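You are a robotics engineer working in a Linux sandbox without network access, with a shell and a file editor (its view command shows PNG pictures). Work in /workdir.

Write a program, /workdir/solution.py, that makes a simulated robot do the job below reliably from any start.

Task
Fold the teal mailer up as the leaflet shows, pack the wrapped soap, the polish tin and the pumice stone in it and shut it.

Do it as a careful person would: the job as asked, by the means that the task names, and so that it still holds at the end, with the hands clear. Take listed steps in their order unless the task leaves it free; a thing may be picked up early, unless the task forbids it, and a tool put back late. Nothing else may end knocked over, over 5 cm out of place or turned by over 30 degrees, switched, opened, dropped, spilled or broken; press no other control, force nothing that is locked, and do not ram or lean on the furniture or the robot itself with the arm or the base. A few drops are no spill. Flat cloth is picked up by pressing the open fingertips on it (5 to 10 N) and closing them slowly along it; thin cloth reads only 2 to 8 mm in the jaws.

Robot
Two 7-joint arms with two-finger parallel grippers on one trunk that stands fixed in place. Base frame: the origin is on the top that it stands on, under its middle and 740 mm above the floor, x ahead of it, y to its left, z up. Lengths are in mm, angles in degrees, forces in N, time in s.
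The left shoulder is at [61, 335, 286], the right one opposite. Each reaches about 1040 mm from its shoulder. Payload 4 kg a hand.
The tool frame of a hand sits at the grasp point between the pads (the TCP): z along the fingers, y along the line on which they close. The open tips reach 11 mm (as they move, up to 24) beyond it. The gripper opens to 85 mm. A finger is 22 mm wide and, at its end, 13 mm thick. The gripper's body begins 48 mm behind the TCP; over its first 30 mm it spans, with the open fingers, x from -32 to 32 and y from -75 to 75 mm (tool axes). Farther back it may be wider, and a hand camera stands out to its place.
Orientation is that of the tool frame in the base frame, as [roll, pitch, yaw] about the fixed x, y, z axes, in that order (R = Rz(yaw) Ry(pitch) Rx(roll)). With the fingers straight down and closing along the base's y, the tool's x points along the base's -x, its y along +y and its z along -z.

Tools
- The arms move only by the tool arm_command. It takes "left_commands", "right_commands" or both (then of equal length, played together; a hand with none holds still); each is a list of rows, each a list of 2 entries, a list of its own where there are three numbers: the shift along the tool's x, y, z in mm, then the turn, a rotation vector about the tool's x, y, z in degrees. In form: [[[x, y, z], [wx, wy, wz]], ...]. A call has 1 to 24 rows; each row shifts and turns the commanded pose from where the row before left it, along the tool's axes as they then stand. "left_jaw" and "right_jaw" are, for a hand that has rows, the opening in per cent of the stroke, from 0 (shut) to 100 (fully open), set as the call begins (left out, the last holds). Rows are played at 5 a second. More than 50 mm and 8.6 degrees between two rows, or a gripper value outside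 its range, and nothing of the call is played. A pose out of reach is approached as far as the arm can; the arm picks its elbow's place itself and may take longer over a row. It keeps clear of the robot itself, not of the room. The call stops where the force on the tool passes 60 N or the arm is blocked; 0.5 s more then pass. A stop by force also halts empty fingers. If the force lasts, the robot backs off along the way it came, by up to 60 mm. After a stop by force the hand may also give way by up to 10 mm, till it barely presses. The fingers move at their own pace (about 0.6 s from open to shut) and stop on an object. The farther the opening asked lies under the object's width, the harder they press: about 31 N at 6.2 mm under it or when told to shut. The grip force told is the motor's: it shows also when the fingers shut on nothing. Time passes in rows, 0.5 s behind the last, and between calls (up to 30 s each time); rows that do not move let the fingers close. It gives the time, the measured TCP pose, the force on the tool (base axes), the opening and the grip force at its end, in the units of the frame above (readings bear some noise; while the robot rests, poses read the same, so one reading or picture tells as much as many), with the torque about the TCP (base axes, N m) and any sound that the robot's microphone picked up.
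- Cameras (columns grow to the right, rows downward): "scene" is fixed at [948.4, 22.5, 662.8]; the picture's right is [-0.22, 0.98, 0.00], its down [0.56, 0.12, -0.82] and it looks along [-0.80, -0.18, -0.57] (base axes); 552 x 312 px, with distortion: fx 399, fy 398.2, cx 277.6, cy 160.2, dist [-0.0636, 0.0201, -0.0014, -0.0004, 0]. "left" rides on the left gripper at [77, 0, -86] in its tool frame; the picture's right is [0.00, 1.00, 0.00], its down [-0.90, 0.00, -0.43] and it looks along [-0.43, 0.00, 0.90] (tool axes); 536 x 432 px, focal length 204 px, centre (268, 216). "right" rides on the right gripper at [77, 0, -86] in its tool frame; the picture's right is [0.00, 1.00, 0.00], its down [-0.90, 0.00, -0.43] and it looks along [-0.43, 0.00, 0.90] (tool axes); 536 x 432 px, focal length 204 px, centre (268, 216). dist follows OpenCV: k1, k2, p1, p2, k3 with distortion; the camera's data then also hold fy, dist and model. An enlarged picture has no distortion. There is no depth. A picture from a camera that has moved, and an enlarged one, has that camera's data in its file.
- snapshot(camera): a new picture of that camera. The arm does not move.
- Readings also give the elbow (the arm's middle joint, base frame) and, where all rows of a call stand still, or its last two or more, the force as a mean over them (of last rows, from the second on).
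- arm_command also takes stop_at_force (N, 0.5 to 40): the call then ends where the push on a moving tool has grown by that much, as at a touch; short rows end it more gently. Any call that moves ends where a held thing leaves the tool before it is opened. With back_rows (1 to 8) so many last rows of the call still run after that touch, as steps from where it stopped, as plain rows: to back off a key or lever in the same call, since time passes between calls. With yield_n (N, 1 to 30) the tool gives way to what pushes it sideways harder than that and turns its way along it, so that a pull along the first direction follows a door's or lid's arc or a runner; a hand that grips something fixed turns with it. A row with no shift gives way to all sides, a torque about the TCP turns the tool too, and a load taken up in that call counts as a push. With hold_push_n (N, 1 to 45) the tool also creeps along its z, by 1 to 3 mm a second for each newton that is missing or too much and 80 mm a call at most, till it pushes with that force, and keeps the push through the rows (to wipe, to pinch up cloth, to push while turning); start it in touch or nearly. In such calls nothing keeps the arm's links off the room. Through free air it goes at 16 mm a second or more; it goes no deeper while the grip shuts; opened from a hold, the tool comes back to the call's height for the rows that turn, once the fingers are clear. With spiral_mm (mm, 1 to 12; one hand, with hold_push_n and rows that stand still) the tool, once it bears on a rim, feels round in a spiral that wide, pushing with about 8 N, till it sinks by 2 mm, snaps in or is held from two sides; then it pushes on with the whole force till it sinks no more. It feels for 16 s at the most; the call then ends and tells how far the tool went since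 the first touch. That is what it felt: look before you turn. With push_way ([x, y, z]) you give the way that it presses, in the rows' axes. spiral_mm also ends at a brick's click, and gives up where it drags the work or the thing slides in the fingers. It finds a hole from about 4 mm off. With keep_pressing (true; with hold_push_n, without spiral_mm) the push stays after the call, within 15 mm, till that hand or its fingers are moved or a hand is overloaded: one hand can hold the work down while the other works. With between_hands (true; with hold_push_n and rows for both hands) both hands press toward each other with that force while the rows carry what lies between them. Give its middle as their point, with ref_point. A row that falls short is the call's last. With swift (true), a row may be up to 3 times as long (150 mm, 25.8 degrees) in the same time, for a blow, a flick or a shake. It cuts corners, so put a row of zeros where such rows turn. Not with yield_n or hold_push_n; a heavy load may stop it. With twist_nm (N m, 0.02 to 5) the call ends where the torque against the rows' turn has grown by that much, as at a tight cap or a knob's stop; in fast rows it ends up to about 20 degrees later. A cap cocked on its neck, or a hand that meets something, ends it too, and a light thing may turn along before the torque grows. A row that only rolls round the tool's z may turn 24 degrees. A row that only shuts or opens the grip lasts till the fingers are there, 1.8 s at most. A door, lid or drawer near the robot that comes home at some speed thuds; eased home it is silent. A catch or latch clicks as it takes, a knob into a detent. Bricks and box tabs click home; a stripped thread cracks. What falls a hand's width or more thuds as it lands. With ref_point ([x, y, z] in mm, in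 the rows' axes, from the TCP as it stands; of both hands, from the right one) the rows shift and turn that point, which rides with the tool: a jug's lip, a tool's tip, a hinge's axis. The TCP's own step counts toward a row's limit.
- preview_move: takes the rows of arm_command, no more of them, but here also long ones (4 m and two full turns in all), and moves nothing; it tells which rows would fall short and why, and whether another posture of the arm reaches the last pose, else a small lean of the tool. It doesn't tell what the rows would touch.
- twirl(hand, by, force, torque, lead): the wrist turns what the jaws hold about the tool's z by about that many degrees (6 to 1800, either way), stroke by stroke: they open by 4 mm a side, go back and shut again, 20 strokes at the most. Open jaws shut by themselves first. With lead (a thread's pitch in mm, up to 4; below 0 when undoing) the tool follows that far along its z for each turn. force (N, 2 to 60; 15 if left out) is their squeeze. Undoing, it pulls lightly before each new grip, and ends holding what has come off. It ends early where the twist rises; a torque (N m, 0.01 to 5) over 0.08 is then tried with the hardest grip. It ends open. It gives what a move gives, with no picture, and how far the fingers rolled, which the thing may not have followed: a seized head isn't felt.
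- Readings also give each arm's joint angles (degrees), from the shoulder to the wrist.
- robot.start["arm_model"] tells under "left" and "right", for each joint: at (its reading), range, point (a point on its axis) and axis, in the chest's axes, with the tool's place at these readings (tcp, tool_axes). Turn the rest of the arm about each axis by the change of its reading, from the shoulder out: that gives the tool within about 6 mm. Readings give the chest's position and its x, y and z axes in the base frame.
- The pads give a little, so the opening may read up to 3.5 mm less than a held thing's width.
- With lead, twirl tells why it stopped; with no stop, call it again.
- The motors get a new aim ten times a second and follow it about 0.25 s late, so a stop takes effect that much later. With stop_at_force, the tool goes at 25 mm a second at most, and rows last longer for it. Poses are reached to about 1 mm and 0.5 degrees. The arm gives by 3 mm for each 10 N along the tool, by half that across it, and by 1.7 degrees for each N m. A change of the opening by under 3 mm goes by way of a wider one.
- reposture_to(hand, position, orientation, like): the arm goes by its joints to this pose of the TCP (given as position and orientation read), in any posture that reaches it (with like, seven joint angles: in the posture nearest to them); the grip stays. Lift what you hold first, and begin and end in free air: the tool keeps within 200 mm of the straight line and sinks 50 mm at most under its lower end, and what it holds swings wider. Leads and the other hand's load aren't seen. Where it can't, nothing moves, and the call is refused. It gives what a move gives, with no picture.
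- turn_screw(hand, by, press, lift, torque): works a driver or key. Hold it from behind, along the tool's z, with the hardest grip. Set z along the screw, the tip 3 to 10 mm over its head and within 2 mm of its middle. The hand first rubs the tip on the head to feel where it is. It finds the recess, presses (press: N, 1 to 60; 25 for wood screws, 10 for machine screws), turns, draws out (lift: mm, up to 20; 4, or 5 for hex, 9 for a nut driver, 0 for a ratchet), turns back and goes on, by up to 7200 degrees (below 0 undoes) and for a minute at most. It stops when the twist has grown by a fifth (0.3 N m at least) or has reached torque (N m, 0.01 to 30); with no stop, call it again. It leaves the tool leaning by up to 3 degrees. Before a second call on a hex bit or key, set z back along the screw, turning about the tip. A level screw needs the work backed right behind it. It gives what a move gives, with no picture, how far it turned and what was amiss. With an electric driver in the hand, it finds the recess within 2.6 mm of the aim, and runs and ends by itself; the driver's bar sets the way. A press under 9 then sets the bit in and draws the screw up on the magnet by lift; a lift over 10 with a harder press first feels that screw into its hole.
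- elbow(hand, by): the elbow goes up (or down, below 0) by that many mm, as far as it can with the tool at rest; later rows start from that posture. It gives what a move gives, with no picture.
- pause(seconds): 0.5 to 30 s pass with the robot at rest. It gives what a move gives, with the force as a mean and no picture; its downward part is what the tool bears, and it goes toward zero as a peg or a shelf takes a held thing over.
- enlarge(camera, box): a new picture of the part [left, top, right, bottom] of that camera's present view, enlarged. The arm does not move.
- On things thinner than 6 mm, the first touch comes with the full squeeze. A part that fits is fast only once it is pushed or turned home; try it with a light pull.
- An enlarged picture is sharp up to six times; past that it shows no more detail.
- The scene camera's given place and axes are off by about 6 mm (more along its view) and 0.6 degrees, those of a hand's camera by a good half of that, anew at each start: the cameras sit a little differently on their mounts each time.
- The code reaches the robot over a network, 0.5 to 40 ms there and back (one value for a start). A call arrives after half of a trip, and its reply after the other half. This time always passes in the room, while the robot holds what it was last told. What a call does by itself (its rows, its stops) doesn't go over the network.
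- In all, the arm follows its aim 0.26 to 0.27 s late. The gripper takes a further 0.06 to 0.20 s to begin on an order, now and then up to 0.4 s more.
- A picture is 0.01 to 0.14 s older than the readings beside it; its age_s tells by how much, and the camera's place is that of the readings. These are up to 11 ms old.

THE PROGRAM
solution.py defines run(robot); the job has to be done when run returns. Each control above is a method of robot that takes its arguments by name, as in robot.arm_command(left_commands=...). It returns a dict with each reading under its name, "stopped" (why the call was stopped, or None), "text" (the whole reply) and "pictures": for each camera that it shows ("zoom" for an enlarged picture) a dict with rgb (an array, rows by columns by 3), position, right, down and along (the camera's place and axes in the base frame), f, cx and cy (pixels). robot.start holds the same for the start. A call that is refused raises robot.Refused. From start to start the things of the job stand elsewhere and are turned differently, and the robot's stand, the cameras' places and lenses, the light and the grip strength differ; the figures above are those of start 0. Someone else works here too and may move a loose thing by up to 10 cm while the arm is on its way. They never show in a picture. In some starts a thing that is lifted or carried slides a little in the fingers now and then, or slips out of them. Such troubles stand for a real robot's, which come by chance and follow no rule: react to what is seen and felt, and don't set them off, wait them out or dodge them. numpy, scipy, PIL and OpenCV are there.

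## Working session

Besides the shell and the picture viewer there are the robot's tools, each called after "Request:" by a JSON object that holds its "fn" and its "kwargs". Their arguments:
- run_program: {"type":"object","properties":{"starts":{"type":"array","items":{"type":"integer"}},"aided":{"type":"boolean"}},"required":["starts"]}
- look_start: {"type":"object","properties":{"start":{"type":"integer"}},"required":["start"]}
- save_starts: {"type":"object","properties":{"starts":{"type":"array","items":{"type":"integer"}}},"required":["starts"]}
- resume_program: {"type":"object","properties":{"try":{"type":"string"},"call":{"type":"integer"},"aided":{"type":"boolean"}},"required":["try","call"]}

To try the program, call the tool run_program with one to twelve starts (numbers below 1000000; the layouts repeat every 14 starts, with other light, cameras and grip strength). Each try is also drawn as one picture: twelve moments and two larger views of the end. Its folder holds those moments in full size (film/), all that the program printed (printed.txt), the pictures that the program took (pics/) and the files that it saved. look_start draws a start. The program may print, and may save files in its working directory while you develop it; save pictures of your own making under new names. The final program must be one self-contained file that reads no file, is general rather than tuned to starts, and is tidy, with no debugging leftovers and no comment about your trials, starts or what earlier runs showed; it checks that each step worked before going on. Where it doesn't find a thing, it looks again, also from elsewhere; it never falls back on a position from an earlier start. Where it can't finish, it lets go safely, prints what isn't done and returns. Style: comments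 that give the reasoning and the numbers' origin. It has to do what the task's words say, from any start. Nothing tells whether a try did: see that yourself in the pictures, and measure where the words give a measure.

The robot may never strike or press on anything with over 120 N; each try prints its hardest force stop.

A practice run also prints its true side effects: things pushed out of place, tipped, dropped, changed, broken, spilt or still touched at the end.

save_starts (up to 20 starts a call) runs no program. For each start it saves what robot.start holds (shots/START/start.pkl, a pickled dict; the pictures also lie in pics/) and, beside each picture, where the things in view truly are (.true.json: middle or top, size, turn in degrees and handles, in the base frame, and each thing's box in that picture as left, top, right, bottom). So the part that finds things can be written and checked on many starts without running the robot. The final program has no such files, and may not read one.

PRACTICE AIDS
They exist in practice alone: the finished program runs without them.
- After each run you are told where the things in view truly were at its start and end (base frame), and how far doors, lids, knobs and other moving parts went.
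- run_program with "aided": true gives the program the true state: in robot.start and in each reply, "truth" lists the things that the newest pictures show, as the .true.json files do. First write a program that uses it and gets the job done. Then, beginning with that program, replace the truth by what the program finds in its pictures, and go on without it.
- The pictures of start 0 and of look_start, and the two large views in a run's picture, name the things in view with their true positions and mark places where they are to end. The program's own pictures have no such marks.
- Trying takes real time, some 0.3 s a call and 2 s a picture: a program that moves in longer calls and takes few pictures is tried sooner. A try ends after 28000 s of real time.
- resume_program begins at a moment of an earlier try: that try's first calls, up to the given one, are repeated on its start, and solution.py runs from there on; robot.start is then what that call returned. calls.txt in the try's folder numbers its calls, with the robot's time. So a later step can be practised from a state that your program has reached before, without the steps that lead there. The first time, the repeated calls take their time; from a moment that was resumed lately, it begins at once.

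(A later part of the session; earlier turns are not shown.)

```bash
cd /workdir; cat s/handle.py; cat s/rig.py
```

```text
# ---------------------------------------------------------- holding and moving
def moved(frame, by):
    return shifted(frame[0], np.asarray(by, float)), *frame[1:]


def presses(rise=45, **choices):
    """Holds with the shut fingers standing on flat card; the hand comes from `rise` mm above."""
    def frames(c):
        R = tool(c.camera, c.forward, c.side)
        on = tips_at((c.u, c.v, 3 - (SHUT @ R.T)[:, 2].min()), R, 0), 0, {}
        return [moved(on, rise * Z), on]
    return options(frames, lambda c: (abs(c.forward) + abs(c.side)) / 100, lambda c: c, thickness=[0], **choices)


def astride(c):
    """The frames that take a standing wall between the fingers, 35 mm deep."""
    R = tool(c.camera, c.forward, c.side)
    on = tips_at((c.u, c.v, 26 + 11 * abs(R[2, 0])), R, c.thickness)
    return [(shifted(on, -55 * R[:, 2]), 60, {}), (on, 60, {}), (on, c.thickness, {})]


def pinches(sides=(), frames=astride):
    """Holds on the front wall, and on the finished side walls."""
    def some(**choices):
        return options(frames, lambda c: (abs(c.forward) + abs(c.side)) / 100, lambda c: c, **choices)
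    return (some(u=(-70, -35, 35, 70), v=[-56.5], camera=(0, 180), forward=[0], side=(0, -15, 15, -30, 30), thickness=[3])
            + some(u=[s * 100.3 for s in sides], v=(0, -20), camera=[-90], forward=(0, 15, 30), side=[0], thickness=[10]))


# How the hand may lean along a thing that it takes, and across it. Only the first three fit into the mailer.
LEANS = [(pitch, roll) for roll in (0, -12, 12) for pitch in (0, -15, 15, -30, 30, -42, 42)]


def grasp(lean, width):
    """In a thing's own frame: the fingers across it, their lowest corner 4 mm over the bench once they are shut on it."""
    R = tool(0, *lean[::-1])
    lowest_corner = 9 - 11 * abs(R[2, 0]) - width / 2 * abs(R[2, 1])
    return shifted(tips_at((0, 0, 9), R, width), R[:, 2] * (lowest_corner - 4) / -R[2, 2])


class Handler(Watch):
    """Takes holds, and moves the mailer and the goods about."""

    def __init__(self, rig):
        super().__init__(rig)
        self.load, self.attempted, self.packed = None, None, {}

    def follow(self, hand, frames, mm, deg=3, **how):
        return self.rig.move({hand: [self.M.pose(frame[0]) for frame in frames]}, mm, deg, **how)

    def ease(self, hand, frames, mm, deg=3, **how):
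        """Follows frames that fold card. A crease takes under 5 N, so that a greater push means a jam."""
        if not self.follow(hand, frames, mm, deg, stop_at_force=22, **how):
            raise Failed("the card jams")

    def sides(self):
        return [s for s in (1, -1) if ("inner", s) in self.locked]

    def let_go(self, *hands):
        for hand in hands:
            grip, self.grips[hand] = self.grips[hand], None
            if grip and grip.thickness:
                self.rig.bear(hand, 0)
                self.rig.jaws(hand, 44, 2)
                self.rig.shift(hand, -60 * self.rig.aim[hand][1][:, 2], mm=20)
                if "front" not in self.locked:
                    self.folds["front"] = 82
            elif grip:
                self.rig.shift(hand, 45 * Z, mm=15)
            if grip:
                self.rig.trail[hand] = []

    def approach(self, hand, poses, width=None):
        """Takes a hand to the first of some poses, with the other one out of their way unless it holds the mailer."""
        if self.grips[other(hand)]:
            return self.travel(hand, poses, width)
        known = list(self.dead_ends)
        try:
            self.make_way(other(hand), poses)
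            self.travel(hand, poses, width)
        except NoWay:
            self.dead_ends = known
            with contextlib.suppress(NoWay):
                self.make_way(other(hand), poses, room=330)
            self.travel(hand, poses, width)

    def hover(self, hand, option):
        """Brings a hand to an option's first frame and looks from there. False if the mailer is not where it was."""
        before = self.M
        self.approach(hand, option.poses(before), option.frames[0][1])
        self.look(hand)
        return before.off(self.M.row)[0] < 14

    def take(self, hand, option):
        """Takes an option's hold, unless the hand has it."""
        rig, grip = self.rig, option.grip
        if self.grips[hand] != grip:
            self.let_go(hand)
            if not self.hover(hand, option):
                return False
            self.grips[hand] = grip
            self.follow(hand, option.frames[:1] + [moved(option.frames[1], 15 * Z)] * (not grip.thickness), 20)
            self.follow(hand, option.frames[1:2], 15 if grip.thickness else 6)
            if grip.thickness:
                rig.jaws(hand, 0, 4)
                self.folds["front"] = 90
        if grip.thickness and not 0.45 * grip.thickness < rig.width(hand) < grip.thickness + 2.5:
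            raise Failed("the wall is not between the fingers")
        return True

    def route(self, goal, wish):
        """The first leg of the best way for the mailer to a place, if any: cost, places, hand and hold. Another hand may do the second."""
        rest, flat = card(self.folds), self.folds.get("front", 0) < 45
        holds = presses(u=(-60, 0, 60), v=[0], camera=(0, -90, 180, 90), forward=(0, 25), side=(-25, 0, 25)) if flat else pinches(self.sides())
        holds = [o for o in holds if gap(o.frames[-1][0], hull(60)[FINGERS:], rest) > 3]

        def hindrance(places):
            margins = self.card_margins(places, rest)
            return np.where((margins < np.minimum(0, margins[0] - 2)).any(0), PRICE, 0).sum()

        def leg(start, end):
            places = start.toward(end)
            costs = np.array([self.rate(o, places).max(1) + (start is self.M) * self.regrasp(o)[:, 0]
                              - 0.25 * np.array([end is goal and wish == (hand, o.grip) for hand in HANDS]) for o in holds])
            k, h = np.unravel_index(costs.argmin(), costs.shape)
            return SimpleNamespace(cost=costs[k, h] + hindrance(places), places=places, hand=HANDS[h], hold=holds[k])

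        best = leg(self.M, goal)
        if best.cost > 1.2:
            places = self.places()[0]
            places = places[np.minimum(self.M.off(places), goal.off(places)) > 45]
            stops = (Frame(*row) for row in places[np.argsort(self.M.off(places) + goal.off(places))][:1500:3])
            stops = (stop for stop in stops if hindrance(self.M.toward(stop)) + hindrance(stop.toward(goal)) < best.cost - 0.5)
            for stop in itertools.islice(stops, 25):
                first = leg(self.M, stop)
                first.cost += 0.5 + leg(stop, goal).cost if first.cost < best.cost else 0
                best = min(best, first, key=lambda way: way.cost)
        return best if best.cost < np.inf else None

    def bring(self, leg):
        rig, hand, goal = self.rig, leg.hand, Frame(*leg.places[-1])
        self.let_go(other(hand))
        if not self.take(hand, leg.hold):
            return
        if leg.hold.grip.thickness:
            rig.bear(hand, 0)
            held = self.M.local(rig.aim[hand])
            path, push = [shifted(Frame(*row).pose(held), 3 * Z) for row in self.M.toward(goal)] + [goal.pose(held)], {}
        else:  # Flat card follows the fingers that press on it by three quarters of their way, once the arm has given by 10 mm.
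            rig.bear(hand, 26)
            path = [shifted(rig.aim[hand], (goal.c - self.M.c) / 0.75 + 10 * unit(goal.c - self.M.c))]
            push = dict(hold_push_n=26, push_way=(-rig.aim[hand][1][2]).tolist())
        self.make_way(other(hand), path)
        rig.move({hand: path}, 14, 3, **push)
        self.M = goal
        if push:
            self.let_go(hand)
            rig.aim[hand] = rig.pose(hand)
        self.look(hand)

    def hold(self, hand, option, force):
        """Takes a hold and bears down on it. False if the mailer is not where it was."""
        taken = self.take(hand, option)
        if taken:
            self.rig.bear(hand, force)
        return taken

    def prepare(self, works, holds=(), force=15, **how):
        """Plans a step, clears its place, brings the mailer there and holds it. Gives the working hand, which is ready, and its choice."""
        shunned = []
        for turn in range(16):
            plan = self.choose(works, holds, reluctance=0.1 * turn, shunned=shunned, **how)
            hand, holder = plan.hand, other(plan.hand)
            used = [spread(plan.place.row, points)[0] for points in (plan.moving, plan.work.cloud, *([plan.hold.cloud] if holds else []))]
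            leg = None if plan.place is self.M else self.route(plan.place, (hand, plan.work.grip) if plan.work.grip else (holder, holds and plan.hold.grip))
            if leg:
                used += list(spread(np.vstack([leg.places[1:], plan.place.row]), lowest(card(self.folds))))
            margins = dict(zip(OBSTACLES, self.margins(np.vstack(used))))
            blocking = min(THINGS, key=margins.get)
            with contextlib.suppress(NoWay):
                if not leg and plan.place is not self.M:
                    shunned.append(plan.place)
                elif margins[blocking] < -2:
                    if self.set_aside(blocking, np.vstack(used)):
                        continue
                    if self.cover(self.M.row, blocking)[0] > 0.4 and "exposed" not in how:
                        self.prepare(pinches(self.sides()), exposed=[blocking])
                    else:
                        shunned.append(plan.place)
                elif leg:
                    self.bring(leg)
                else:
                    self.attempted = plan.work.choice
                    self.let_go(*[h for h, option in ((hand, plan.work), (holder, plan.hold)) if not option or option.grip != self.grips[h]])
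                    if not holds or (self.hold(hand, plan.work, 0) and self.hold(holder, plan.hold, force) if plan.work.grip
                                     else self.hold(holder, plan.hold, force) and self.hover(hand, plan.work)):
                        return hand, plan.work.choice
        raise Failed("the mailer does not come to rest at a good place")

    # ---- the goods
    def holds(self, point):
        return len(self.sides()) == 2 and all(abs(self.M.inv(point)[:2]) < (95, 55))

    def note(self, name, frame):
        """What lies in the mailer is noted in its frame, and goes along with it."""
        self.packed.pop(name, None)
        if frame and self.holds(frame.c):
            self.packed[name] = Frame(*self.M.inv(frame.c)[:2], frame.yaw - self.M.yaw)
        super().note(name, None if name in self.packed else frame)

    def where(self, name):
        lying = self.packed.get(name)
        return Frame(*self.M.out(lying.c)[:2], self.M.yaw + lying.yaw) if lying else self.things[name]

    def picks(self, name, lean):
        """The way to take a thing with the hand at that lean, and the turns of its frame that look the same."""
        length, width, _ = THINGS[name]
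        on = shifted(grasp(lean, width), 7 * Z * (name in self.packed)), width + (12 if name in self.packed else 17), {}
        return Option([moved(on, 95 * Z), on], abs(lean[0]) / 70 + abs(lean[1]) / 15), table([0], [0], range(0, 360, 180 if length > width else 30))

    def best_picks(self, name):
        """For each lean, the cost for each hand and the frame that goes with it."""
        frame, cardboard, found = self.where(name), self.M.out(card(self.folds)), {}
        self.mark(name, 999)
        for lean in LEANS:
            option, turns = self.picks(name, lean)
            places = frame.row + turns
            costs = self.rate(option, places) + [shortfall(gap(option.poses(Frame(*row))[1], hull(option.frames[1][1])[FINGERS:], cardboard) - 2, 15)
                                                 for row in places]
            found[lean] = costs.min(1), [Frame(*row) for row in places[costs.argmin(1)]]
        self.note(name, frame)
        return found

    def spot(self, name, views, centre, far, height=0):
        """Looks for a thing within `far` mm of a point."""
        boxed = far < 40 and self.holds(centre)
        for view in views * boxed:  # what the walls hide is not missing
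            walls = [self.M.out(corners) for panel, corners in zip(PANELS, folded(CORNERS, self.folds)) if panel in self.locked]
            view.open *= view.shadow(walls) == 0
        looks = [likeness(view, name, self.tints, boxed) for view in views]
        frame, score = find(views, looks, name, Chart(centre, far + 64, 4), self.near & (size(BENCH.xy - centre[:2]) < far), height + 3 * boxed)
        if score > 0.35:
            self.note(name, frame)
        return score > 0.35

    def pick(self, name, hand, lean):
        """Takes up a thing. False if it has been moved so far that this has to be planned anew."""
        rig, (length, width, _), option = self.rig, THINGS[name], self.picks(name, lean)[0]
        aimed = self.best_picks(name)[lean][1][HANDS.index(hand)]
        self.let_go(*HANDS)
        self.approach(hand, option.poses(aimed), option.frames[0][1])
        for height, far in ((35, 140), (0, 30)):
            if not self.spot(name, [self.snap(hand), self.zoom(aimed.c, 150)], aimed.c, far):  # glare may blind one camera
                self.seek(name)
                return False
            seen = self.where(name)
            seen = Frame(*seen.c[:2], aimed.yaw + (length > width) * wrap(2 * (seen.yaw - aimed.yaw)) / 2)
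            if aimed.off(seen.row)[0] > 40:
                return False
            aimed, pose = seen, option.poses(seen)[1]
            rig.move({hand: [shifted(pose, Z * max(height, 22))]}, 20)
        if not rig.move({hand: [pose]}, 5, stop_at_force=10):
            raise Failed(f"the fingers came down on something at the {name}")
        rig.jaws(hand, 0, 4)
        self.note(name, None)
        rig.loaded, self.load = hand, (name, aimed, option)
        rig.shift(hand, 40 * Z, mm=12)
        self.check_load(name)
        return True

    def carries(self, name):
        return -7 < self.rig.width(self.rig.loaded) - THINGS[name][1] < 5

    def slid(self, name, view, lean):
        """How far a held thing is from where it was to be gripped. Its near end shows against the teal floor under it."""
        (p, R), (q, Q) = self.rig.pose(self.rig.loaded), grasp(lean, THINGS[name][1])
        middle, along, steps = p - R @ Q.T @ q, R @ Q[0], np.arange(-22, 23)
        teal = sample(view.vote, view.project(middle + np.outer(THINGS[name][0] / 2 + steps, along))[None])[0] > 0
        return along * steps[teal.argmax()] * (teal[-1] and not teal[0])

    def check_load(self, name):
        if not self.carries(name):
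            raise Failed(f"the {name} is not between the fingers")

    def unload(self):
        """After a failure: puts a held thing back where it was taken. One that has slipped out is looked for under the hand."""
        rig, hand, (name, frame, option) = self.rig, self.rig.loaded, self.load
< truncated lines 290-300 >
...name, hand, option, frame):
        poses = option.poses(frame)
        self.approach(hand, poses)
        self.set_down(name, hand, poses[1])
        self.note(name, frame)
        self.rig.move({hand: poses[:1]}, 20)

    def set_down(self, name, hand, pose, spare=12):
        """Lowers a held thing till it touches, at most `spare` mm above its pose, and lets go. Gives that height."""
        rig = self.rig
        if not rig.move({hand: [shifted(pose, spare * Z)]}, 10, stop_at_force=6):
            raise Failed(f"the {name} comes down on something")
        self.check_load(name)
        rig.move({hand: [pose]}, 4, stop_at_force=6)
        rig.jaws(hand, THINGS[name][1] + 8)
        rig.loaded = None
        self.note(name, Frame(*pose[0][:2], bearing(np.cross(pose[1][:, 1], Z))))
        return max(0, rig.aim[hand][0][2] - pose[0][2])

    def seek(self, name):
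        """Looks for a thing from all round its last place."""
        centre = self.where(name).c
        if not self.spot(name, self.round_trip(centre, 260), centre, 400):
            raise Failed(f"the {name} is not to be found")

    def free_spots(self, name, used):
        """Places for a thing on the bare bench, what they cost, and what nearness to the points that are `used` adds to that."""
        frame, (length, width, _) = self.where(name), THINGS[name]
        roomy = ndimage.distance_transform_edt(self.bare & self.near) * BENCH.step > length / 2
        places = (lifted(BENCH.xy[::5, ::5][roomy[::5, ::5]], 0)[:, None] + table([0], [0], range(0, 360, 45))).reshape(-1, 3)
        around = spread(places, lifted(np.vstack([outline(name) * (1, k) for k in (0, 1, 1 + 50 / width)]), 5))  # with room for the fingers
        self.mark(name, 999)
        margins = self.margins(around)
        costs = shortfall(margins[:, -len(THINGS):].min(1), 30) + crowding(margins) + size(places[:, :2] - frame.c[:2]) / 800
        costs += shortfall(cKDTree(self.M.out(lowest(card(self.folds)))[:, :2]).query(around[..., :2])[0].min(1) - 8, 30)
        costs += 3 * ramp(places[:, 0], 100, 0) * (places[:, 1] * self.M.c[1] > 0) * (abs(places[:, 1]) < 335)  # the lid will bar the way there
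        places, around, costs = (values[costs < 6] for values in (places, around, costs))
        takes = self.rate(self.picks(name, LEANS[0])[0], places)
        self.note(name, frame)
        away = cKDTree(used[used[:, 2] < 28, :2]).query(around[:, :2 * len(outline(name)), :2])[0].min(1)
        # A spot that is still in the way serves to pass the thing on to the other hand.
        return places, costs + np.minimum(takes.min(0) + shortfall(away - 10, 130), 4 + takes.max(0) + self.awkward(name))

    def awkward(self, name):
        """No cost if one of the hands has trouble taking a thing, else an endless one."""
        return 0 if np.min([costs for costs, _ in self.best_picks(name).values()], 0).max() > 1.2 else np.inf

    def set_aside(self, name, used):
        """Moves a thing out of the way. False if there is no spot for it."""
        picks, (places, base) = self.best_picks(name), self.free_spots(name, used)
        costs = np.array([self.rate(self.picks(name, lean)[0], places) + picks[lean][0][:, None] + base for lean in LEANS])
        if costs.min(initial=np.inf) == np.inf:
            return False
        k, h, _ = np.unravel_index(costs.argmin(), costs.shape)
        option = self.picks(name, LEANS[k])[0]
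        if not self.pick(name, HANDS[h], LEANS[k]):
            return True
        for _ in range(5):
            with contextlib.suppress(NoWay):
                self.put(name, HANDS[h], option, Frame(*places[(self.rate(option, places)[h] + base).argmin()]))
                return True
        raise Failed(f"the {name} can't be set aside")


# ----------------------------------------------------------------- the arms
UPPER_ARM, FOREARM, WRIST = 421, 314, 310  # shoulder to elbow to wrist to TCP, from the arm model
MAST_PLATE = np.array([(-30, 75, -30, 30, 50, 95)])  # a camera mast has its foot at the origin; this juts out of it


def from_mast(points):
    """The level distance from the mast's middle, which leans back. Nothing may get behind it."""
    return np.hypot(np.maximum(0, points[..., 0] + 20 + 0.13 * points[..., 2]), points[..., 1])


def joints(shoulder, p, R):
    """Elbow and wrist for tool poses, with the elbow at its highest."""
    wrist = p - WRIST * R[..., 2]
    span, ahead = size(wrist - shoulder)[..., None], unit(wrist - shoulder)
    along = np.minimum(UPPER_ARM, (UPPER_ARM ** 2 - FOREARM ** 2 + span ** 2) / (2 * span))
    up = np.sqrt(np.maximum(0, UPPER_ARM ** 2 - along ** 2))
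    return shoulder + along * ahead + up * unit(Z - ahead * ahead[..., 2:]), wrist


def links(shoulder, p, R):
    """Points along the middle of the arm, from the shoulder to the gripper's body."""
    chain = np.broadcast_arrays(shoulder, *joints(shoulder, p, R), p - 150 * R[..., 2])
    return np.concatenate([np.linspace(a, b, n, axis=-2) for a, b, n in zip(chain, chain[1:], (9, 8, 4))], -2)


def posture(shoulder, p, R):
    """The wrist's distance from the shoulder, its bend, and its roll from where the camera is on the outside of that bend."""
    elbow, wrist = joints(shoulder, p, R)
    span, fore = size(wrist - shoulder), unit(wrist - elbow)
    outside = fore + 0.15 * (wrist - shoulder) * (1, 1, 0) / span[..., None]
    x, y = ((outside * R[..., i]).sum(-1) for i in (0, 1))
    return span, np.degrees(np.arccos(np.clip((fore * R[..., 2]).sum(-1), -1, 1))), np.degrees(np.arctan2(y, x))


def slack(shoulder, p, R):
    """How far poses in a row are from the arm's limits, in mm or about half degrees; below 0 out of reach.

    The elbow's stop keeps the wrist 245 mm from the shoulder, the wrist bends by 117 degrees and rolls by 175."""
    span, bend, roll = posture(shoulder, p, R)
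    roll[abs(np.diff(roll, prepend=roll[..., :1])) > 180] = 180  # the short way from the last pose leads through the stop
    return np.minimum(np.minimum(span - 258, 722 - span), np.minimum(2 * (110 - bend), 165 - abs(roll)))


def tube(a, b, radius):
    across = np.linalg.svd([b - a])[2][1:]
    return (np.linspace(a, b, 12)[:, None] + radius * np.array([heading(t)[:2] for t in range(0, 360, 30)]) @ across).reshape(-1, 3)


def between(start, path, mm, deg):
    """Poses along a path, no more than so many mm and degrees apart."""
    (p, R), out = start, []
    for q, Q in path:
        turn = Rotation.from_matrix(R.T @ Q).as_rotvec()
        n = max(1, int(np.ceil(max(size(q - p) / mm, np.degrees(size(turn)) / deg) - 1e-6)))
        shares = np.arange(1, n + 1)[:, None] / n
        out += zip(p + (q - p) * shares, R @ Rotation.from_rotvec(turn * shares).as_matrix())
        p, R = q, Q
    return out


def as_rows(start, poses):
    return [[(R.T @ (q - p)).tolist(), Rotation.from_matrix(R.T @ Q).as_rotvec(degrees=True).tolist()]
            for (p, R), (q, Q) in zip([start] + poses, poses)]


class Rig:
    """The robot, driven by poses in the base frame.

    `aim` is the pose that each hand was last told, `trail` its way since it was last in free air, and
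    `loaded` the hand with one of the goods."""

    def __init__(self, robot):
        self.robot, self.now, self.heard, self.loaded = robot, robot.start, "", None
        self.chest = np.array(robot.start["chest axes"], float), np.array(robot.start["chest position"], float)
        self.shoulder = {}
        for hand in HANDS:
            points = self.chain(hand)[0]
            self.shoulder[hand] = np.array([*points[0, :2], points[1, 2]])
        self.aim = {hand: self.pose(hand) for hand in HANDS}
        self.trail = {hand: [] for hand in HANDS}

    def pose(self, hand):
        turn = Rotation.from_euler("xyz", self.now[hand + "_orientation"], degrees=True)
        return np.array(self.now[hand + "_position"], float), turn.as_matrix()

    def force(self, hand):
        return np.array(self.now[hand + "_ft_force"], float)

    def width(self, hand):
        return float(np.clip(self.now[hand + "_width"], 0, 85))

    def chain(self, hand):
        """Where the joints are now, and their axes."""
        model = self.robot.start["arm_model"][hand]
        R, t, points, axes = self.chest[0].T, self.chest[1], [], []
        for point, axis, turn in zip(model["point"], model["axis"], np.subtract(self.now[hand + "_joint angles"], model["at"])):
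            points.append(R @ point + t)
            axes.append(R @ axis)
            R = R @ rot(axis, turn)
            t = points[-1] - R @ point
        return np.array(points), np.array(axes)

    def parts(self, camera):
        """The robot as that camera may see it: convex clouds of points."""
        parts = [tube(Z * 0, Z * 55, 52), tube(np.array([-25, 0, 55]), np.array([-115, 0, 700]), 30), *points_on(MAST_PLATE)]
        for hand in HANDS:
            (p, R), boxes, points = self.pose(hand), hull(self.width(hand)), self.chain(hand)[0]
            spine = [self.shoulder[hand] * (1, 1, 0), self.shoulder[hand], points[3], points[5], p - 150 * R[:, 2]]
            parts += [tube(a, b, 52) for a, b in zip(spine, spine[1:3 if hand == camera else 5])]
            parts += list(points_on(boxes[:-5 if hand == camera else -1]) @ R.T + p)
        return parts

    def call(self, name, **arguments):
        try:
            self.now = {**self.now, **getattr(self.robot, name)(**arguments)}
        except self.robot.Refused as refusal:
            raise Failed(f"the robot refused: {refusal}") from refusal
        self.heard += self.now["text"]
        return self.now

    def move(self, paths, mm=45, deg=8, jaws=None, **options):
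        """Follows a path with one hand or both; `jaws` are openings in mm. False if it ended at an awaited touch."""
        poses = {hand: between(self.aim[hand], path, mm, deg) for hand, path in paths.items()}
        count = max(map(len, poses.values()))
        poses = {hand: p + p[-1:] * (count - len(p)) for hand, p in poses.items()}
        jaws = {hand + "_jaw": float(np.clip(width / 0.85, 0, 100)) for hand, width in (jaws or {}).items()}
        for first in range(0, count, 24):
            part = {hand: p[first:first + 24] for hand, p in poses.items()}
            rows = {hand + "_commands": as_rows(self.aim[hand], p) for hand, p in part.items()}
            stopped = self.call("arm_command", **rows, **jaws, **options)["stopped"]
            played = int(stopped.split("row ")[1].split()[0]) - 1 if stopped and "row " in stopped else 24
            for hand, p in part.items():
                self.aim[hand] = p[-1]
                self.trail[hand] += p[:played]
            if stopped or "out of reach" in self.now["text"] and any(size(self.pose(hand)[0] - self.aim[hand][0]) > 5 for hand in paths):
                idle = {hand: [self.aim[hand]] for hand in HANDS if hand not in paths}
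                self.aim = {hand: self.pose(hand) for hand in HANDS}  # a stop also ends the other hand's push
                if stopped and "held thing" in stopped and self.loaded not in paths:
                    # Spread fingers that come off the card read like a grip that lets go. Grips on card are checked by their width.
                    if idle:
                        self.move(idle, 5)
                    return self.move({hand: p[min(count - 1, first + played):] for hand, p in poses.items()}, mm, deg, **options)
                if stopped and "held thing" not in stopped and "stop_at_force" in options:
                    return False
                raise Failed(stopped or "a pose was out of reach")
            jaws = {}
        return True

    def shift(self, hand, by, **options):
        return self.move({hand: [shifted(self.aim[hand], by)]}, **options)

    def jaws(self, hand, width, rows=3):
        self.move({hand: [self.aim[hand]] * rows}, jaws={hand: width})

    def bear(self, hand, force):
        """Lowers or lifts a hand till it bears down with that force; the arm gives 0.3 mm a newton. Gives the way that it took."""
        way = 0 * Z
        for _ in range(8):
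            missing = force - self.force(hand)[2]
            if abs(missing) < 3:
                return way
            step = -Z * np.clip(missing, -30, 30) * 0.28
            self.shift(hand, step)
            way = way + step
        if force > 5 and self.force(hand)[2] < force / 2:
            raise Failed("there is nothing to bear on")
        return way

    def reaches(self, hand, path):
        """Asks the robot whether its arm can follow a path from where it is."""
        poses = between(self.aim[hand], path, 1000, 100)
        poses = [poses[i] for i in np.unique(np.linspace(0, len(poses) - 1, 24).round().astype(int))]
        try:
            return "fall short" not in self.robot.preview_move(**{hand + "_commands": as_rows(self.aim[hand], poses)})["text"]
        except self.robot.Refused:
            return False

    def settle(self, hand):
        """In free air: takes out what a stop has left between the aim and the real pose."""
        goal = self.aim[hand]
        for _ in range(3):
            p, R = self.pose(hand)
            if size(p - goal[0]) < 2.2 and Rotation.from_matrix(R.T @ goal[1]).magnitude() < np.radians(1.1):
                return
            if size(self.force(hand)) > 12:
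                break
            self.aim[hand] = p, R
            self.move({hand: [goal]})
        raise Failed("the arm was held up on its way")

    def unwind(self):
        """Turns the hands till their last joints are in the middle of their range."""
        paths = {}
        for hand, (p, R) in self.aim.items():
            needed = -self.now[hand + "_joint angles"][6] * np.sign(self.chain(hand)[1][6, 2])
            turn = needed + wrap(bearing(p - self.shoulder[hand]) - bearing(R[:, 0]) - needed)
            paths[hand] = [(p, rot(Z, turn * i / 4) @ R) for i in range(1, 5)]
        self.move(paths)
        for hand in HANDS:
            self.straighten(hand)

    def flipped(self, hand):
        """A wrist that has been straight may come out of it bent the wrong way, with the forearm half turned."""
        turn, bend = self.now[hand + "_joint angles"][4:6]
        return abs(turn) > 110 or bend < -15

    def straighten(self, hand):
        """Long moves twist the upper arm and let the elbow sink. Lifts it; high up, also undoes half turns of the arm."""
        if abs(self.now[hand + "_joint angles"][2]) > 12:
            self.call("elbow", hand=hand, by=300)
        turn, bend, twist, elbow, forearm, wrist, roll = self.now[hand + "_joint angles"]
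        if (abs(twist) > 50 or self.flipped(hand)) and self.aim[hand][0][2] > 240:
            with contextlib.suppress(Failed):
                self.call("reposture_to", hand=hand, position=self.now[hand + "_position"], orientation=self.now[hand + "_orientation"],
                          like=[wrap(turn - twist), abs(bend), 0, elbow, 0, abs(wrist), wrap(roll + forearm)])
            self.aim[hand] = self.pose(hand)
```

```bash
cd /workdir; ./sm2 077_start16 077_start1 077_start9 077_start10 076_start5 076_start6 075_start13 075_start14; cat dev/tail.py dev/dbg.py
```

```text
## 077_start16
 | 1 find mailer and goods | 2 lift front wall 2.1 | 3 fold front wall 1.4 | 4 raise back wall 2.6* 2.3* 1.7 | 5 fold back wall 2.5* 3.8* 4.0* 3.7* 3.5* 2.5 | 6 fold first front ear 1.7* 2.0* 2.3* 6.5* 6.3* 5.3 | 7 fold first back ear 4.4* 8.2* 1.3* 1.4* 1.5* 0.2 9.2* 6.9* 7.6* 6.3 | 8 roll first side wall 2.9* 2.2 5.1* 1.6* 1.5* 0.4 6.4* 4.9* 4.9* 3.5 FAILED the end strip does not roll in | 9 roll first side wall 3.8 | 10 fold second front ear 2.2* 2.0* 1.3 FAILED it did not hold | 11 fold second front ear 1.1 FAILED it did not hold | 12 fold second front ear 1.0 FAILED it did not hold | 13 fold second front ear 0.9 | 14 fold second back ear 1.1 | 15 roll second side wall 1.6 FAILED the end strip does not roll in | 16 roll second side wall 1.8 | 17 pack wrapped soap 1.8* 1.6* 1.0 1.0 | 18 push wrapped soap aside 0.7 | 19 pack polish tin 1.7* 1.7* 1.0 1.0 | 20 push polish tin aside 0.7 | 21 pack pumice stone 7.0* 6.8* 6.1 0.1 FAILED the pumice stone is not between the fingers | 22 pack pumice stone 0.6 | 23 fold first wing 1.9* 1.9* 0.9 | 24 fold second wing 1.4* 0.7 | 25 fold tuck flap 1.4* 0.8 | 26 shut lid 0.9* 0.6
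## 077_start1
 | 1 find mailer and goods | 2 lift front wall 3.7 | 3 fold front wall 1.3 | 4 raise back wall 1.4* 1.4* 0.7 | 5 fold back wall 0.8* 0.4 | 6 fold first front ear 0.9* 0.3 | 7 fold first back ear 1.3 | 8 roll first side wall 0.2 1.4 FAILED the side wall's tabs did not catch | 9 roll first side wall 1.1 | 10 fold second front ear 0.9* 0.3 | 11 fold second back ear 1.6 | 12 roll second side wall 0.6 FAILED the side wall's tabs did not catch | 13 roll second side wall 1.0 | 14 pack wrapped soap 0.3 | 15 push wrapped soap aside 0.0 | 16 pack polish tin 1.8 | 17 push polish tin aside 0.0 | 18 pack pumice stone 0.0 | 19 fold first wing 1.3* 0.6 | 20 fold second wing 1.4* 0.8 | 21 fold tuck flap 0.8 | 22 shut lid 0.8
## 077_start9
 | 1 find mailer and goods | 2 lift front wall 2.8 | 3 fold front wall 1.2 | 4 raise back wall 1.5* 1.3* 0.7 | 5 fold back wall 0.8* 0.4 | 6 fold first front ear 1.0* 0.3 | 7 fold first back ear 1.5 | 8 roll first side wall 0.1 1.4* 1.1 | 9 fold second front ear 0.9* 0.1 | 10 fold second back ear 1.3 | 11 roll second side wall 0.5 | 12 pack wrapped soap 0.5 FAILED stopped in row 4 (left hand): the held thing left the tool; the commanded pose is now the mea | 13 pack wrapped soap 0.8 | 14 push wrapped soap aside 0.0 | 15 pack polish tin 0.9 | 16 push polish tin aside 0.0 | 17 pack pumice stone 0.5 | 18 fold first wing 1.4* 0.6 | 19 fold second wing 1.4* 0.8 | 20 fold tuck flap 0.6 | 21 shut lid 0.6
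## 077_start10
 | 1 find mailer and goods | 2 lift front wall 2.8 | 3 fold front wall 1.6 | 4 raise back wall 1.5* 0.5 | 5 fold back wall 0.8* 0.4 | 6 fold first front ear 1.0* 0.3 | 7 fold first back ear 1.5 | 8 roll first side wall 0.3 1.4* 1.1 FAILED the side wall's tabs did not catch | 9 roll first side wall 1.1 | 10 fold second front ear 0.9* 0.3 | 11 fold second back ear 1.9* 1.4 | 12 roll second side wall 0.6 FAILED the end strip does not roll in | 13 roll second side wall 0.9 | 14 pack wrapped soap 0.3 | 15 push wrapped soap aside 0.0 | 16 pack polish tin 1.0 | 17 push polish tin aside 0.0 | 18 pack pumice stone 1.4 | 19 fold first wing 1.4* 0.6 | 20 fold second wing 1.4* 0.8 | 21 fold tuck flap 0.8 | 22 shut lid 0.4
## 076_start5
 | 1 find mailer and goods | 2 lift front wall 2.7 | 3 fold front wall 1.3 | 4 raise back wall 1.4* 0.6 | 5 fold back wall 0.6* 0.2 | 6 fold first front ear 0.9* 0.3 | 7 fold first back ear 1.4* 0.9 | 8 roll first side wall 0.1 1.3 | 9 fold second front ear 1.1* 0.2 | 10 fold second back ear 1.6 | 11 roll second side wall 0.8 | 12 pack wrapped soap 0.7 | 13 push wrapped soap aside 0.1 | 14 pack polish tin 1.1 | 15 push polish tin aside 0.5 | 16 pack pumice stone 6.2 0.2 | 17 fold first wing 1.2* 0.5 | 18 fold second wing 1.2* 0.7 | 19 fold tuck flap 0.5 | 20 shut lid 0.7
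## 076_start6
 | 1 find mailer and goods | 2 lift front wall 3.3* 1.5 FAILED it did not hold | 3 lift front wall 1.9 FAILED it did not hold | 4 lift front wall 2.9 | 5 fold front wall 1.8 | 6 raise back wall 2.9* 1.8* 1.5* 0.8 | 7 fold back wall 0.9* 0.3 | 8 fold first front ear 1.0* 0.3 | 9 fold first back ear 2.6* 2.7* 1.2 | 10 roll first side wall 0.3 2.3* 1.5 | 11 fold second front ear 1.0* 0.1 | 12 fold second back ear 1.3 | 13 roll second side wall 0.5 | 14 pack wrapped soap 1.5 | 15 push wrapped soap aside 0.0 | 16 pack polish tin 0.4 | 17 push polish tin aside 0.0 | 18 pack pumice stone 0.6 | 19 fold first wing 1.4* 0.6 | 20 fold second wing 1.2* 0.5 FAILED a pose was out of reach | 21 fold tuck flap 0.6 | 22 shut lid 0.9* 0.4
## 075_start13
 | 1 find mailer and goods | 2 lift front wall 2.9* 1.7 | 3 fold front wall 1.1 1.2 | 4 raise back wall 7.5* 6.4* 5.3* 4.2* 3.2 | 5 fold back wall 1.8* 1.5 | 6 fold first front ear 1.2* 1.7* 0.6 | 7 fold first back ear 2.6* 1.4 2.0 | 8 roll first side wall 1.6* 1.0 1.6* 1.0 | 9 fold second front ear 0.5 | 10 fold second back ear 1.6 | 11 roll second side wall 0.6 | 12 pack wrapped soap 0.9* 0.3 | 13 push wrapped soap aside 0.0 | 14 pack polish tin 1.9 | 15 push polish tin aside 0.0 | 16 pack pumice stone 0.1 | 17 fold first wing 1.0 | 18 fold second wing 1.8* 1.5* 1.0 | 19 fold tuck flap 0.6 | 20 shut lid 0.9* 0.5
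## 075_start14
 | 1 find mailer and goods | 2 lift front wall 3.3* 1.1 | 3 fold front wall 4.6* FAILED stopped in row 4 (left hand): the held thing left the tool; the commanded pose is now the mea | 4 fold front wall 4.8* 3.7* 1.8 | 5 raise back wall 2.0* 1.9* 1.1 | 6 fold back wall 1.4* 0.8 | 7 fold first front ear 1.5* 1.3* 0.1 | 8 fold first back ear 2.8* 1.8 | 9 roll first side wall 0.2 1.9* 1.1 | 10 fold second front ear 1.0* 0.1 | 11 fold second back ear 1.4 | 12 roll second side wall 0.6 | 13 pack wrapped soap 0.5 | 14 push wrapped soap aside 0.0 | 15 pack polish tin 0.4 | 16 push polish tin aside 0.0 | 17 pack pumice stone 1.5 0.8 | 18 fold first wing 0.9 | 19 fold second wing 1.3* 0.7 | 20 fold tuck flap 0.7 | 21 shut lid 1.0* 0.6

import time, sys, traceback, os
RESUME=globals().get('RESUME'); STOP=globals().get('STOP',99); N0=globals().get('N0')
LOG=open('log.txt','w',buffering=1)
def log(*a): print(*a,file=LOG)
def short(c): return c and ' '.join(f'{k[:3]}={v}' for k,v in vars(c).items() if k not in('force','thickness'))
KEY={'front':'fw','back':'bw','lid':'l','tuck':'tf'}
for s_,c_ in((1,'r'),(-1,'l')):
    for n_,k_ in(('front ear','fe'),('back ear','be'),('outer','ow'),('top','wt'),('inner','iw'),('wing','lw')): KEY[n_,s_]=c_+k_
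class Tap:
    def __init__(s,robot): s.r=robot; s.n=0; s.start=robot.start; s.Refused=robot.Refused; s.T={}; s.A={}; s.job=None; s.t=0; s.pics=0; s.take(robot.start)
    def take(s,r):
        ch=[]
        for t in r.get('truth') or []:
            s.T[t['name']]=t
            if t['name'].startswith('teal mailer ') and 'now' in t:
                k=''.join(w[0] for w in t['name'][12:].split())
                if abs(s.A.get(k,0)-t['now'])>1.5: ch.append(f"{k}={t['now']:.0f}"); s.A[k]=t['now']
        return ' '.join(ch)
    def tm(s):
        t=s.T.get('teal mailer'); M=s.job.M
        return f"dM={M.inv([*t['centre'][:2],0])[:2].round().astype(int).tolist()},{t['yaw']-M.yaw:.1f}"+(f",tilt{t['tilt']}" if t['tilt'] else '') if t and M else ''
    def __getattr__(s,name):
        f=getattr(s.r,name)
        def call(**k):
            s.n+=1
            try: r=f(**k)
            except s.Refused as e: log(s.n,name,'REFUSED',e); raise
            ch=s.take(r); s.t=r.get('time',s.t)
            fr=[x for x in traceback.extract_stack()[:-1] if x.name not in('call','move','follow','shift','jaws','draw_near','<lambda>','<listcomp>','<genexpr>')][-1]
            if name in('arm_command','pause'):
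                M=s.job.M or Frame(0,0,0); out=[]
                for h in HANDS:
                    if h+'_commands' in k or name=='pause':
                        R=Rotation.from_euler('xyz',r[h+'_orientation'],degrees=True).as_matrix(); w=r[h+'_width']
                        out.append(f"{h[0].upper()}{M.inv(r[h+'_position']+R[:,2]*tip_z(np.clip(w,0,85))).round().astype(int).tolist()} F{(np.array(r[h+'_ft_force'])@M.R).round().astype(int).tolist()} w{w:.1f}".replace(', ',',')+(f" lean{np.degrees(np.arcsin(R[:,2]@M.R))[:2].round(1)}" if fr.name=='bite' else ''))
                    elif size(np.array(r[h+'_ft_force']))>4: out.append(f"({h[0]}F{(np.array(r[h+'_ft_force'])@M.R).round().astype(int).tolist()})".replace(', ',','))
                for h in HANDS:
                    if h+'_commands' in k and not r['stopped'] and fr.name!='bear' and getattr(s,'want',{}).get(h) is not None and len(k[h+'_commands'])<24 and size(s.want[h]-r[h+'_position'])>9: out.append(f"OFF{((r[h+'_position']-s.want[h])@M.R).round().astype(int).tolist()}")
                heard=r['text'].split('heard')[1].split('\n')[0] if 'heard' in r['text'] else ''
                log(s.n,f"{s.t:.0f}s {fr.name}",*out,s.tm(),ch,heard,('STOP '+r['stopped']) if r['stopped'] else '','REACH '+r['text'].split('as far as the arm can')[-1].split('\n')[0][:110] if 'out of reach' in r['text'] else '')
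            elif name=='reposture_to' or name=='elbow' and abs(r[k['hand']+'_joint angles'][2])>12: log(s.n,name,k['hand'],np.round(r[k['hand']+'_joint angles']).astype(int).tolist(),r['stopped'] or '')
            elif name=='preview_move':
                if 'fall short' in r['text']: log(s.n,'preview',r['text'][:260].replace('\n',' '))
            elif name in('snapshot','enlarge'):
                s.pics+=1; s.job.raw.append((s.n,k['camera'],list(r['pictures'].values())[0],dict(s.job.rig.now,pictures=None,truth=None),r.get('truth')))
            return r
        return call
_mv=Rig.move
def move(s,paths,*a,**k):
    s.robot.want={h:p[-1][0] for h,p in paths.items()}; return _mv(s,paths,*a,**k)
Rig.move=move
_Job=Job
class Job(_Job):
    def __init__(s,rig):
        s.raw=[]; s.k=0; rig.robot.job=s; s.tap=rig.robot; super().__init__(rig)
    def choose(s,*a,**k):
        t=time.process_time(); p=super().choose(*a,**k)
        log(f'   plan {p.cost:.2f} at {p.place.row[0]} {"stay" if p.place is s.M else ""} {p.hand} [{short(p.work.choice)}] hold [{p.hold and short(p.hold.choice)}] {time.process_time()-t:.1f}s'); return p
    def look(s,*h,fn=None,**k):
        n=len(s.raw); before=(s.M.row[0],dict(s.folds),set(s.locked)); t=time.process_time()
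        try: return fn() if fn else super().look(*h,**k)
        finally:
            A={''.join(w[0] for w in n[12:].split()):t['now'] for n,t in s.tap.T.items() if n.startswith('teal mailer ') and 'now' in t}
            log(f'   look#{s.tap.n} {s.M.row[0]} {s.tap.tm()} share {getattr(s,"share",0):.2f}',*[f"{KEY.get(n,n)}={a:.0f}/{A.get(KEY.get(n),np.nan):.0f}" for n,a in s.folds.items() if n not in s.locked],f'{time.process_time()-t:.1f}s')
            raw=[(a,b,dict(c,rgb=cv2.imencode('.png',np.array(c['rgb']))[1]),d,e) for a,b,c,d,e in s.raw[n:]]
            pickle.dump(dict(before=before,k=k,raw=raw,T=s.tap.T,mounts=s.mounts,tints=s.tints,after=(s.M.row[0],s.folds)),open(f'look{s.tap.n:04d}.pkl','wb')); del s.raw[:]
    def note(s,name,frame):
        super().note(name,frame); t=s.tap.T.get(name)
        if frame and t and traceback.extract_stack()[-2].name in('spot','survey'): log('   see',name,frame.row[0],'true',t['centre'],t['yaw'])
    def save(s):
        d={k:v for k,v in vars(s).items() if k not in('rig','views','scene','raw','tap','M','things','beside','bare','near','k','load','attempted','tried','res')}
        d['packed']={k:f.row[0] for k,f in s.packed.items()}
        pickle.dump((s.tap.n,d,s.M.row[0],{k:f and f.row[0] for k,f in s.things.items()},s.rig.aim,s.tap.T,s.tap.A),open(f'state{s.k:02d}.pkl','wb'))
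        if not os.path.exists('world.pkl'): pickle.dump((s.beside.astype(np.float16),s.bare,s.near),open('world.pkl','wb'))
    def restore(s,d,k):
        s.tap.n,v,M,things,aim,s.tap.T,s.tap.A=pickle.load(open(f'/workdir/{d}/state{k:02d}.pkl','rb')); vars(s).update(v); s.M=Frame(*M); s.rig.aim=aim; pk=fixp(s.packed); s.packed={}
        b,s.bare,s.near=pickle.load(open(f'/workdir/{d}/world.pkl','rb')); s.beside=np.float32(b)
        for n,r in things.items(): s.note(n,None if r is None else Frame(*r))
        s.scene.mount=s.mounts['scene']; s.packed=pk
    def complete(s,stage):
        s.g=getattr(s,'g',0)+1
        if RESUME and not getattr(s,'res',0):
            if s.g<pickle.load(open(f'/workdir/{RESUME[0]}/state{RESUME[1]:02d}.pkl','rb'))[1]['g']: return True
            s.restore(*RESUME); s.k=RESUME[1]-1; s.res=1
        if s.g>STOP: return False
        return super().complete(stage)
    def attempt(s,step):
        s.k+=1
        if s.bare is not None: s.save()
        log(f'=== {s.k} {step.name} call {s.tap.n} t {s.tap.t:.0f} cpu {time.process_time():.0f}'); return super().attempt(step)
    def reassess(s):
        s.look(fn=super().reassess)
    def slid(s,*a):
        r=super().slid(*a); t=s.tap.T[a[0]]; log('   slid',r.round(1),'true',(np.array(t['centre'])-s.rig.pose(s.rig.loaded)[0]).round(),t.get('tilt')); return r
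    def inspect(s,*a):
        super().inspect(*a); log('   lies',s.packed.get(a[0]) and s.packed[a[0]].row[0]); t=s.tap.T.get('teal mailer'); M=Frame(*t['centre'][:2],t['yaw'])
        log('   packed',*[(n[-5:],M.inv([*s.tap.T[n]['centre'][:2],0])[:2].round().tolist(),s.tap.T[n]['centre'][2:],round(s.tap.T[n]['yaw']-M.yaw)) for n in s.packed])
    def recover(s,*a):
        log('FAILED',sys.exc_info()[1]); return super().recover(*a)
_run=run
def run(robot):
    if RESUME:
        s=pickle.load(open(f'/workdir/{RESUME[0]}/start.pkl','rb'))
        for k in('arm_model','chest axes','chest position','pictures'): robot.start[k]=s[k]
    pickle.dump(robot.start,open('start.pkl','wb'))
    tap=Tap(robot)
    try: _run(tap)
    finally: print('calls',tap.n,'pics',tap.pics,'t',round(tap.t),'cpu',round(time.process_time()))

import pickle
np.set_printoptions(precision=1, suppress=True, linewidth=200)
def st0(n): return pickle.load(open(f'/workdir/shots/{n}/start.pkl','rb'))
def truth(r,name):
    for t in r.get('truth') or []:
        if t['name']==name: return t
def true_frame(r):
    t=truth(r,'teal mailer'); return t and Frame(*t['centre'][:2],t['yaw'])
def ab(r,*keys):
    a={''.join(w[0] for w in t['name'][12:].split()):t['now'] for t in r.get('truth') or [] if t['name'].startswith('teal mailer ') and 'now' in t}
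    t=truth(r,'teal mailer')
    return (f"M={t['centre']},{t['yaw']},{t['tilt']} " if t else '')+' '.join(f"{k}={a.get(k)}" for k in keys)
def patch(robot,n):
    s=st0(n)
    for k in('arm_model','chest axes','chest position','pictures'):
        if not robot.start.get(k): robot.start[k]=s[k]
def zoom(robot,P,mm,cam='scene'):
    p=robot.start['pictures'][cam]; d=np.array(P)-p['position']; z=d@p['along']; x=p['cx']+p['f']*(d@p['right'])/z; y=p['cy']+p['f']*(d@p['down'])/z
    w=mm*p['f']/z; H,W=p['rgb'].shape[:2]; h=w*H/W
    return robot.enlarge(camera=cam,box=[int(max(0,x-w)),int(max(0,y-h)),int(min(W,x+w)),int(min(H,y+h))])

def fixp(p):
    return {k:Frame(*r) for k,r in p.items()} if isinstance(p,dict) else {k:Frame({'w':53,'t':-51,'e':2}['w' if 'soap' in k else 't' if 'tin' in k else 'e'],5,90) for k in p}
```

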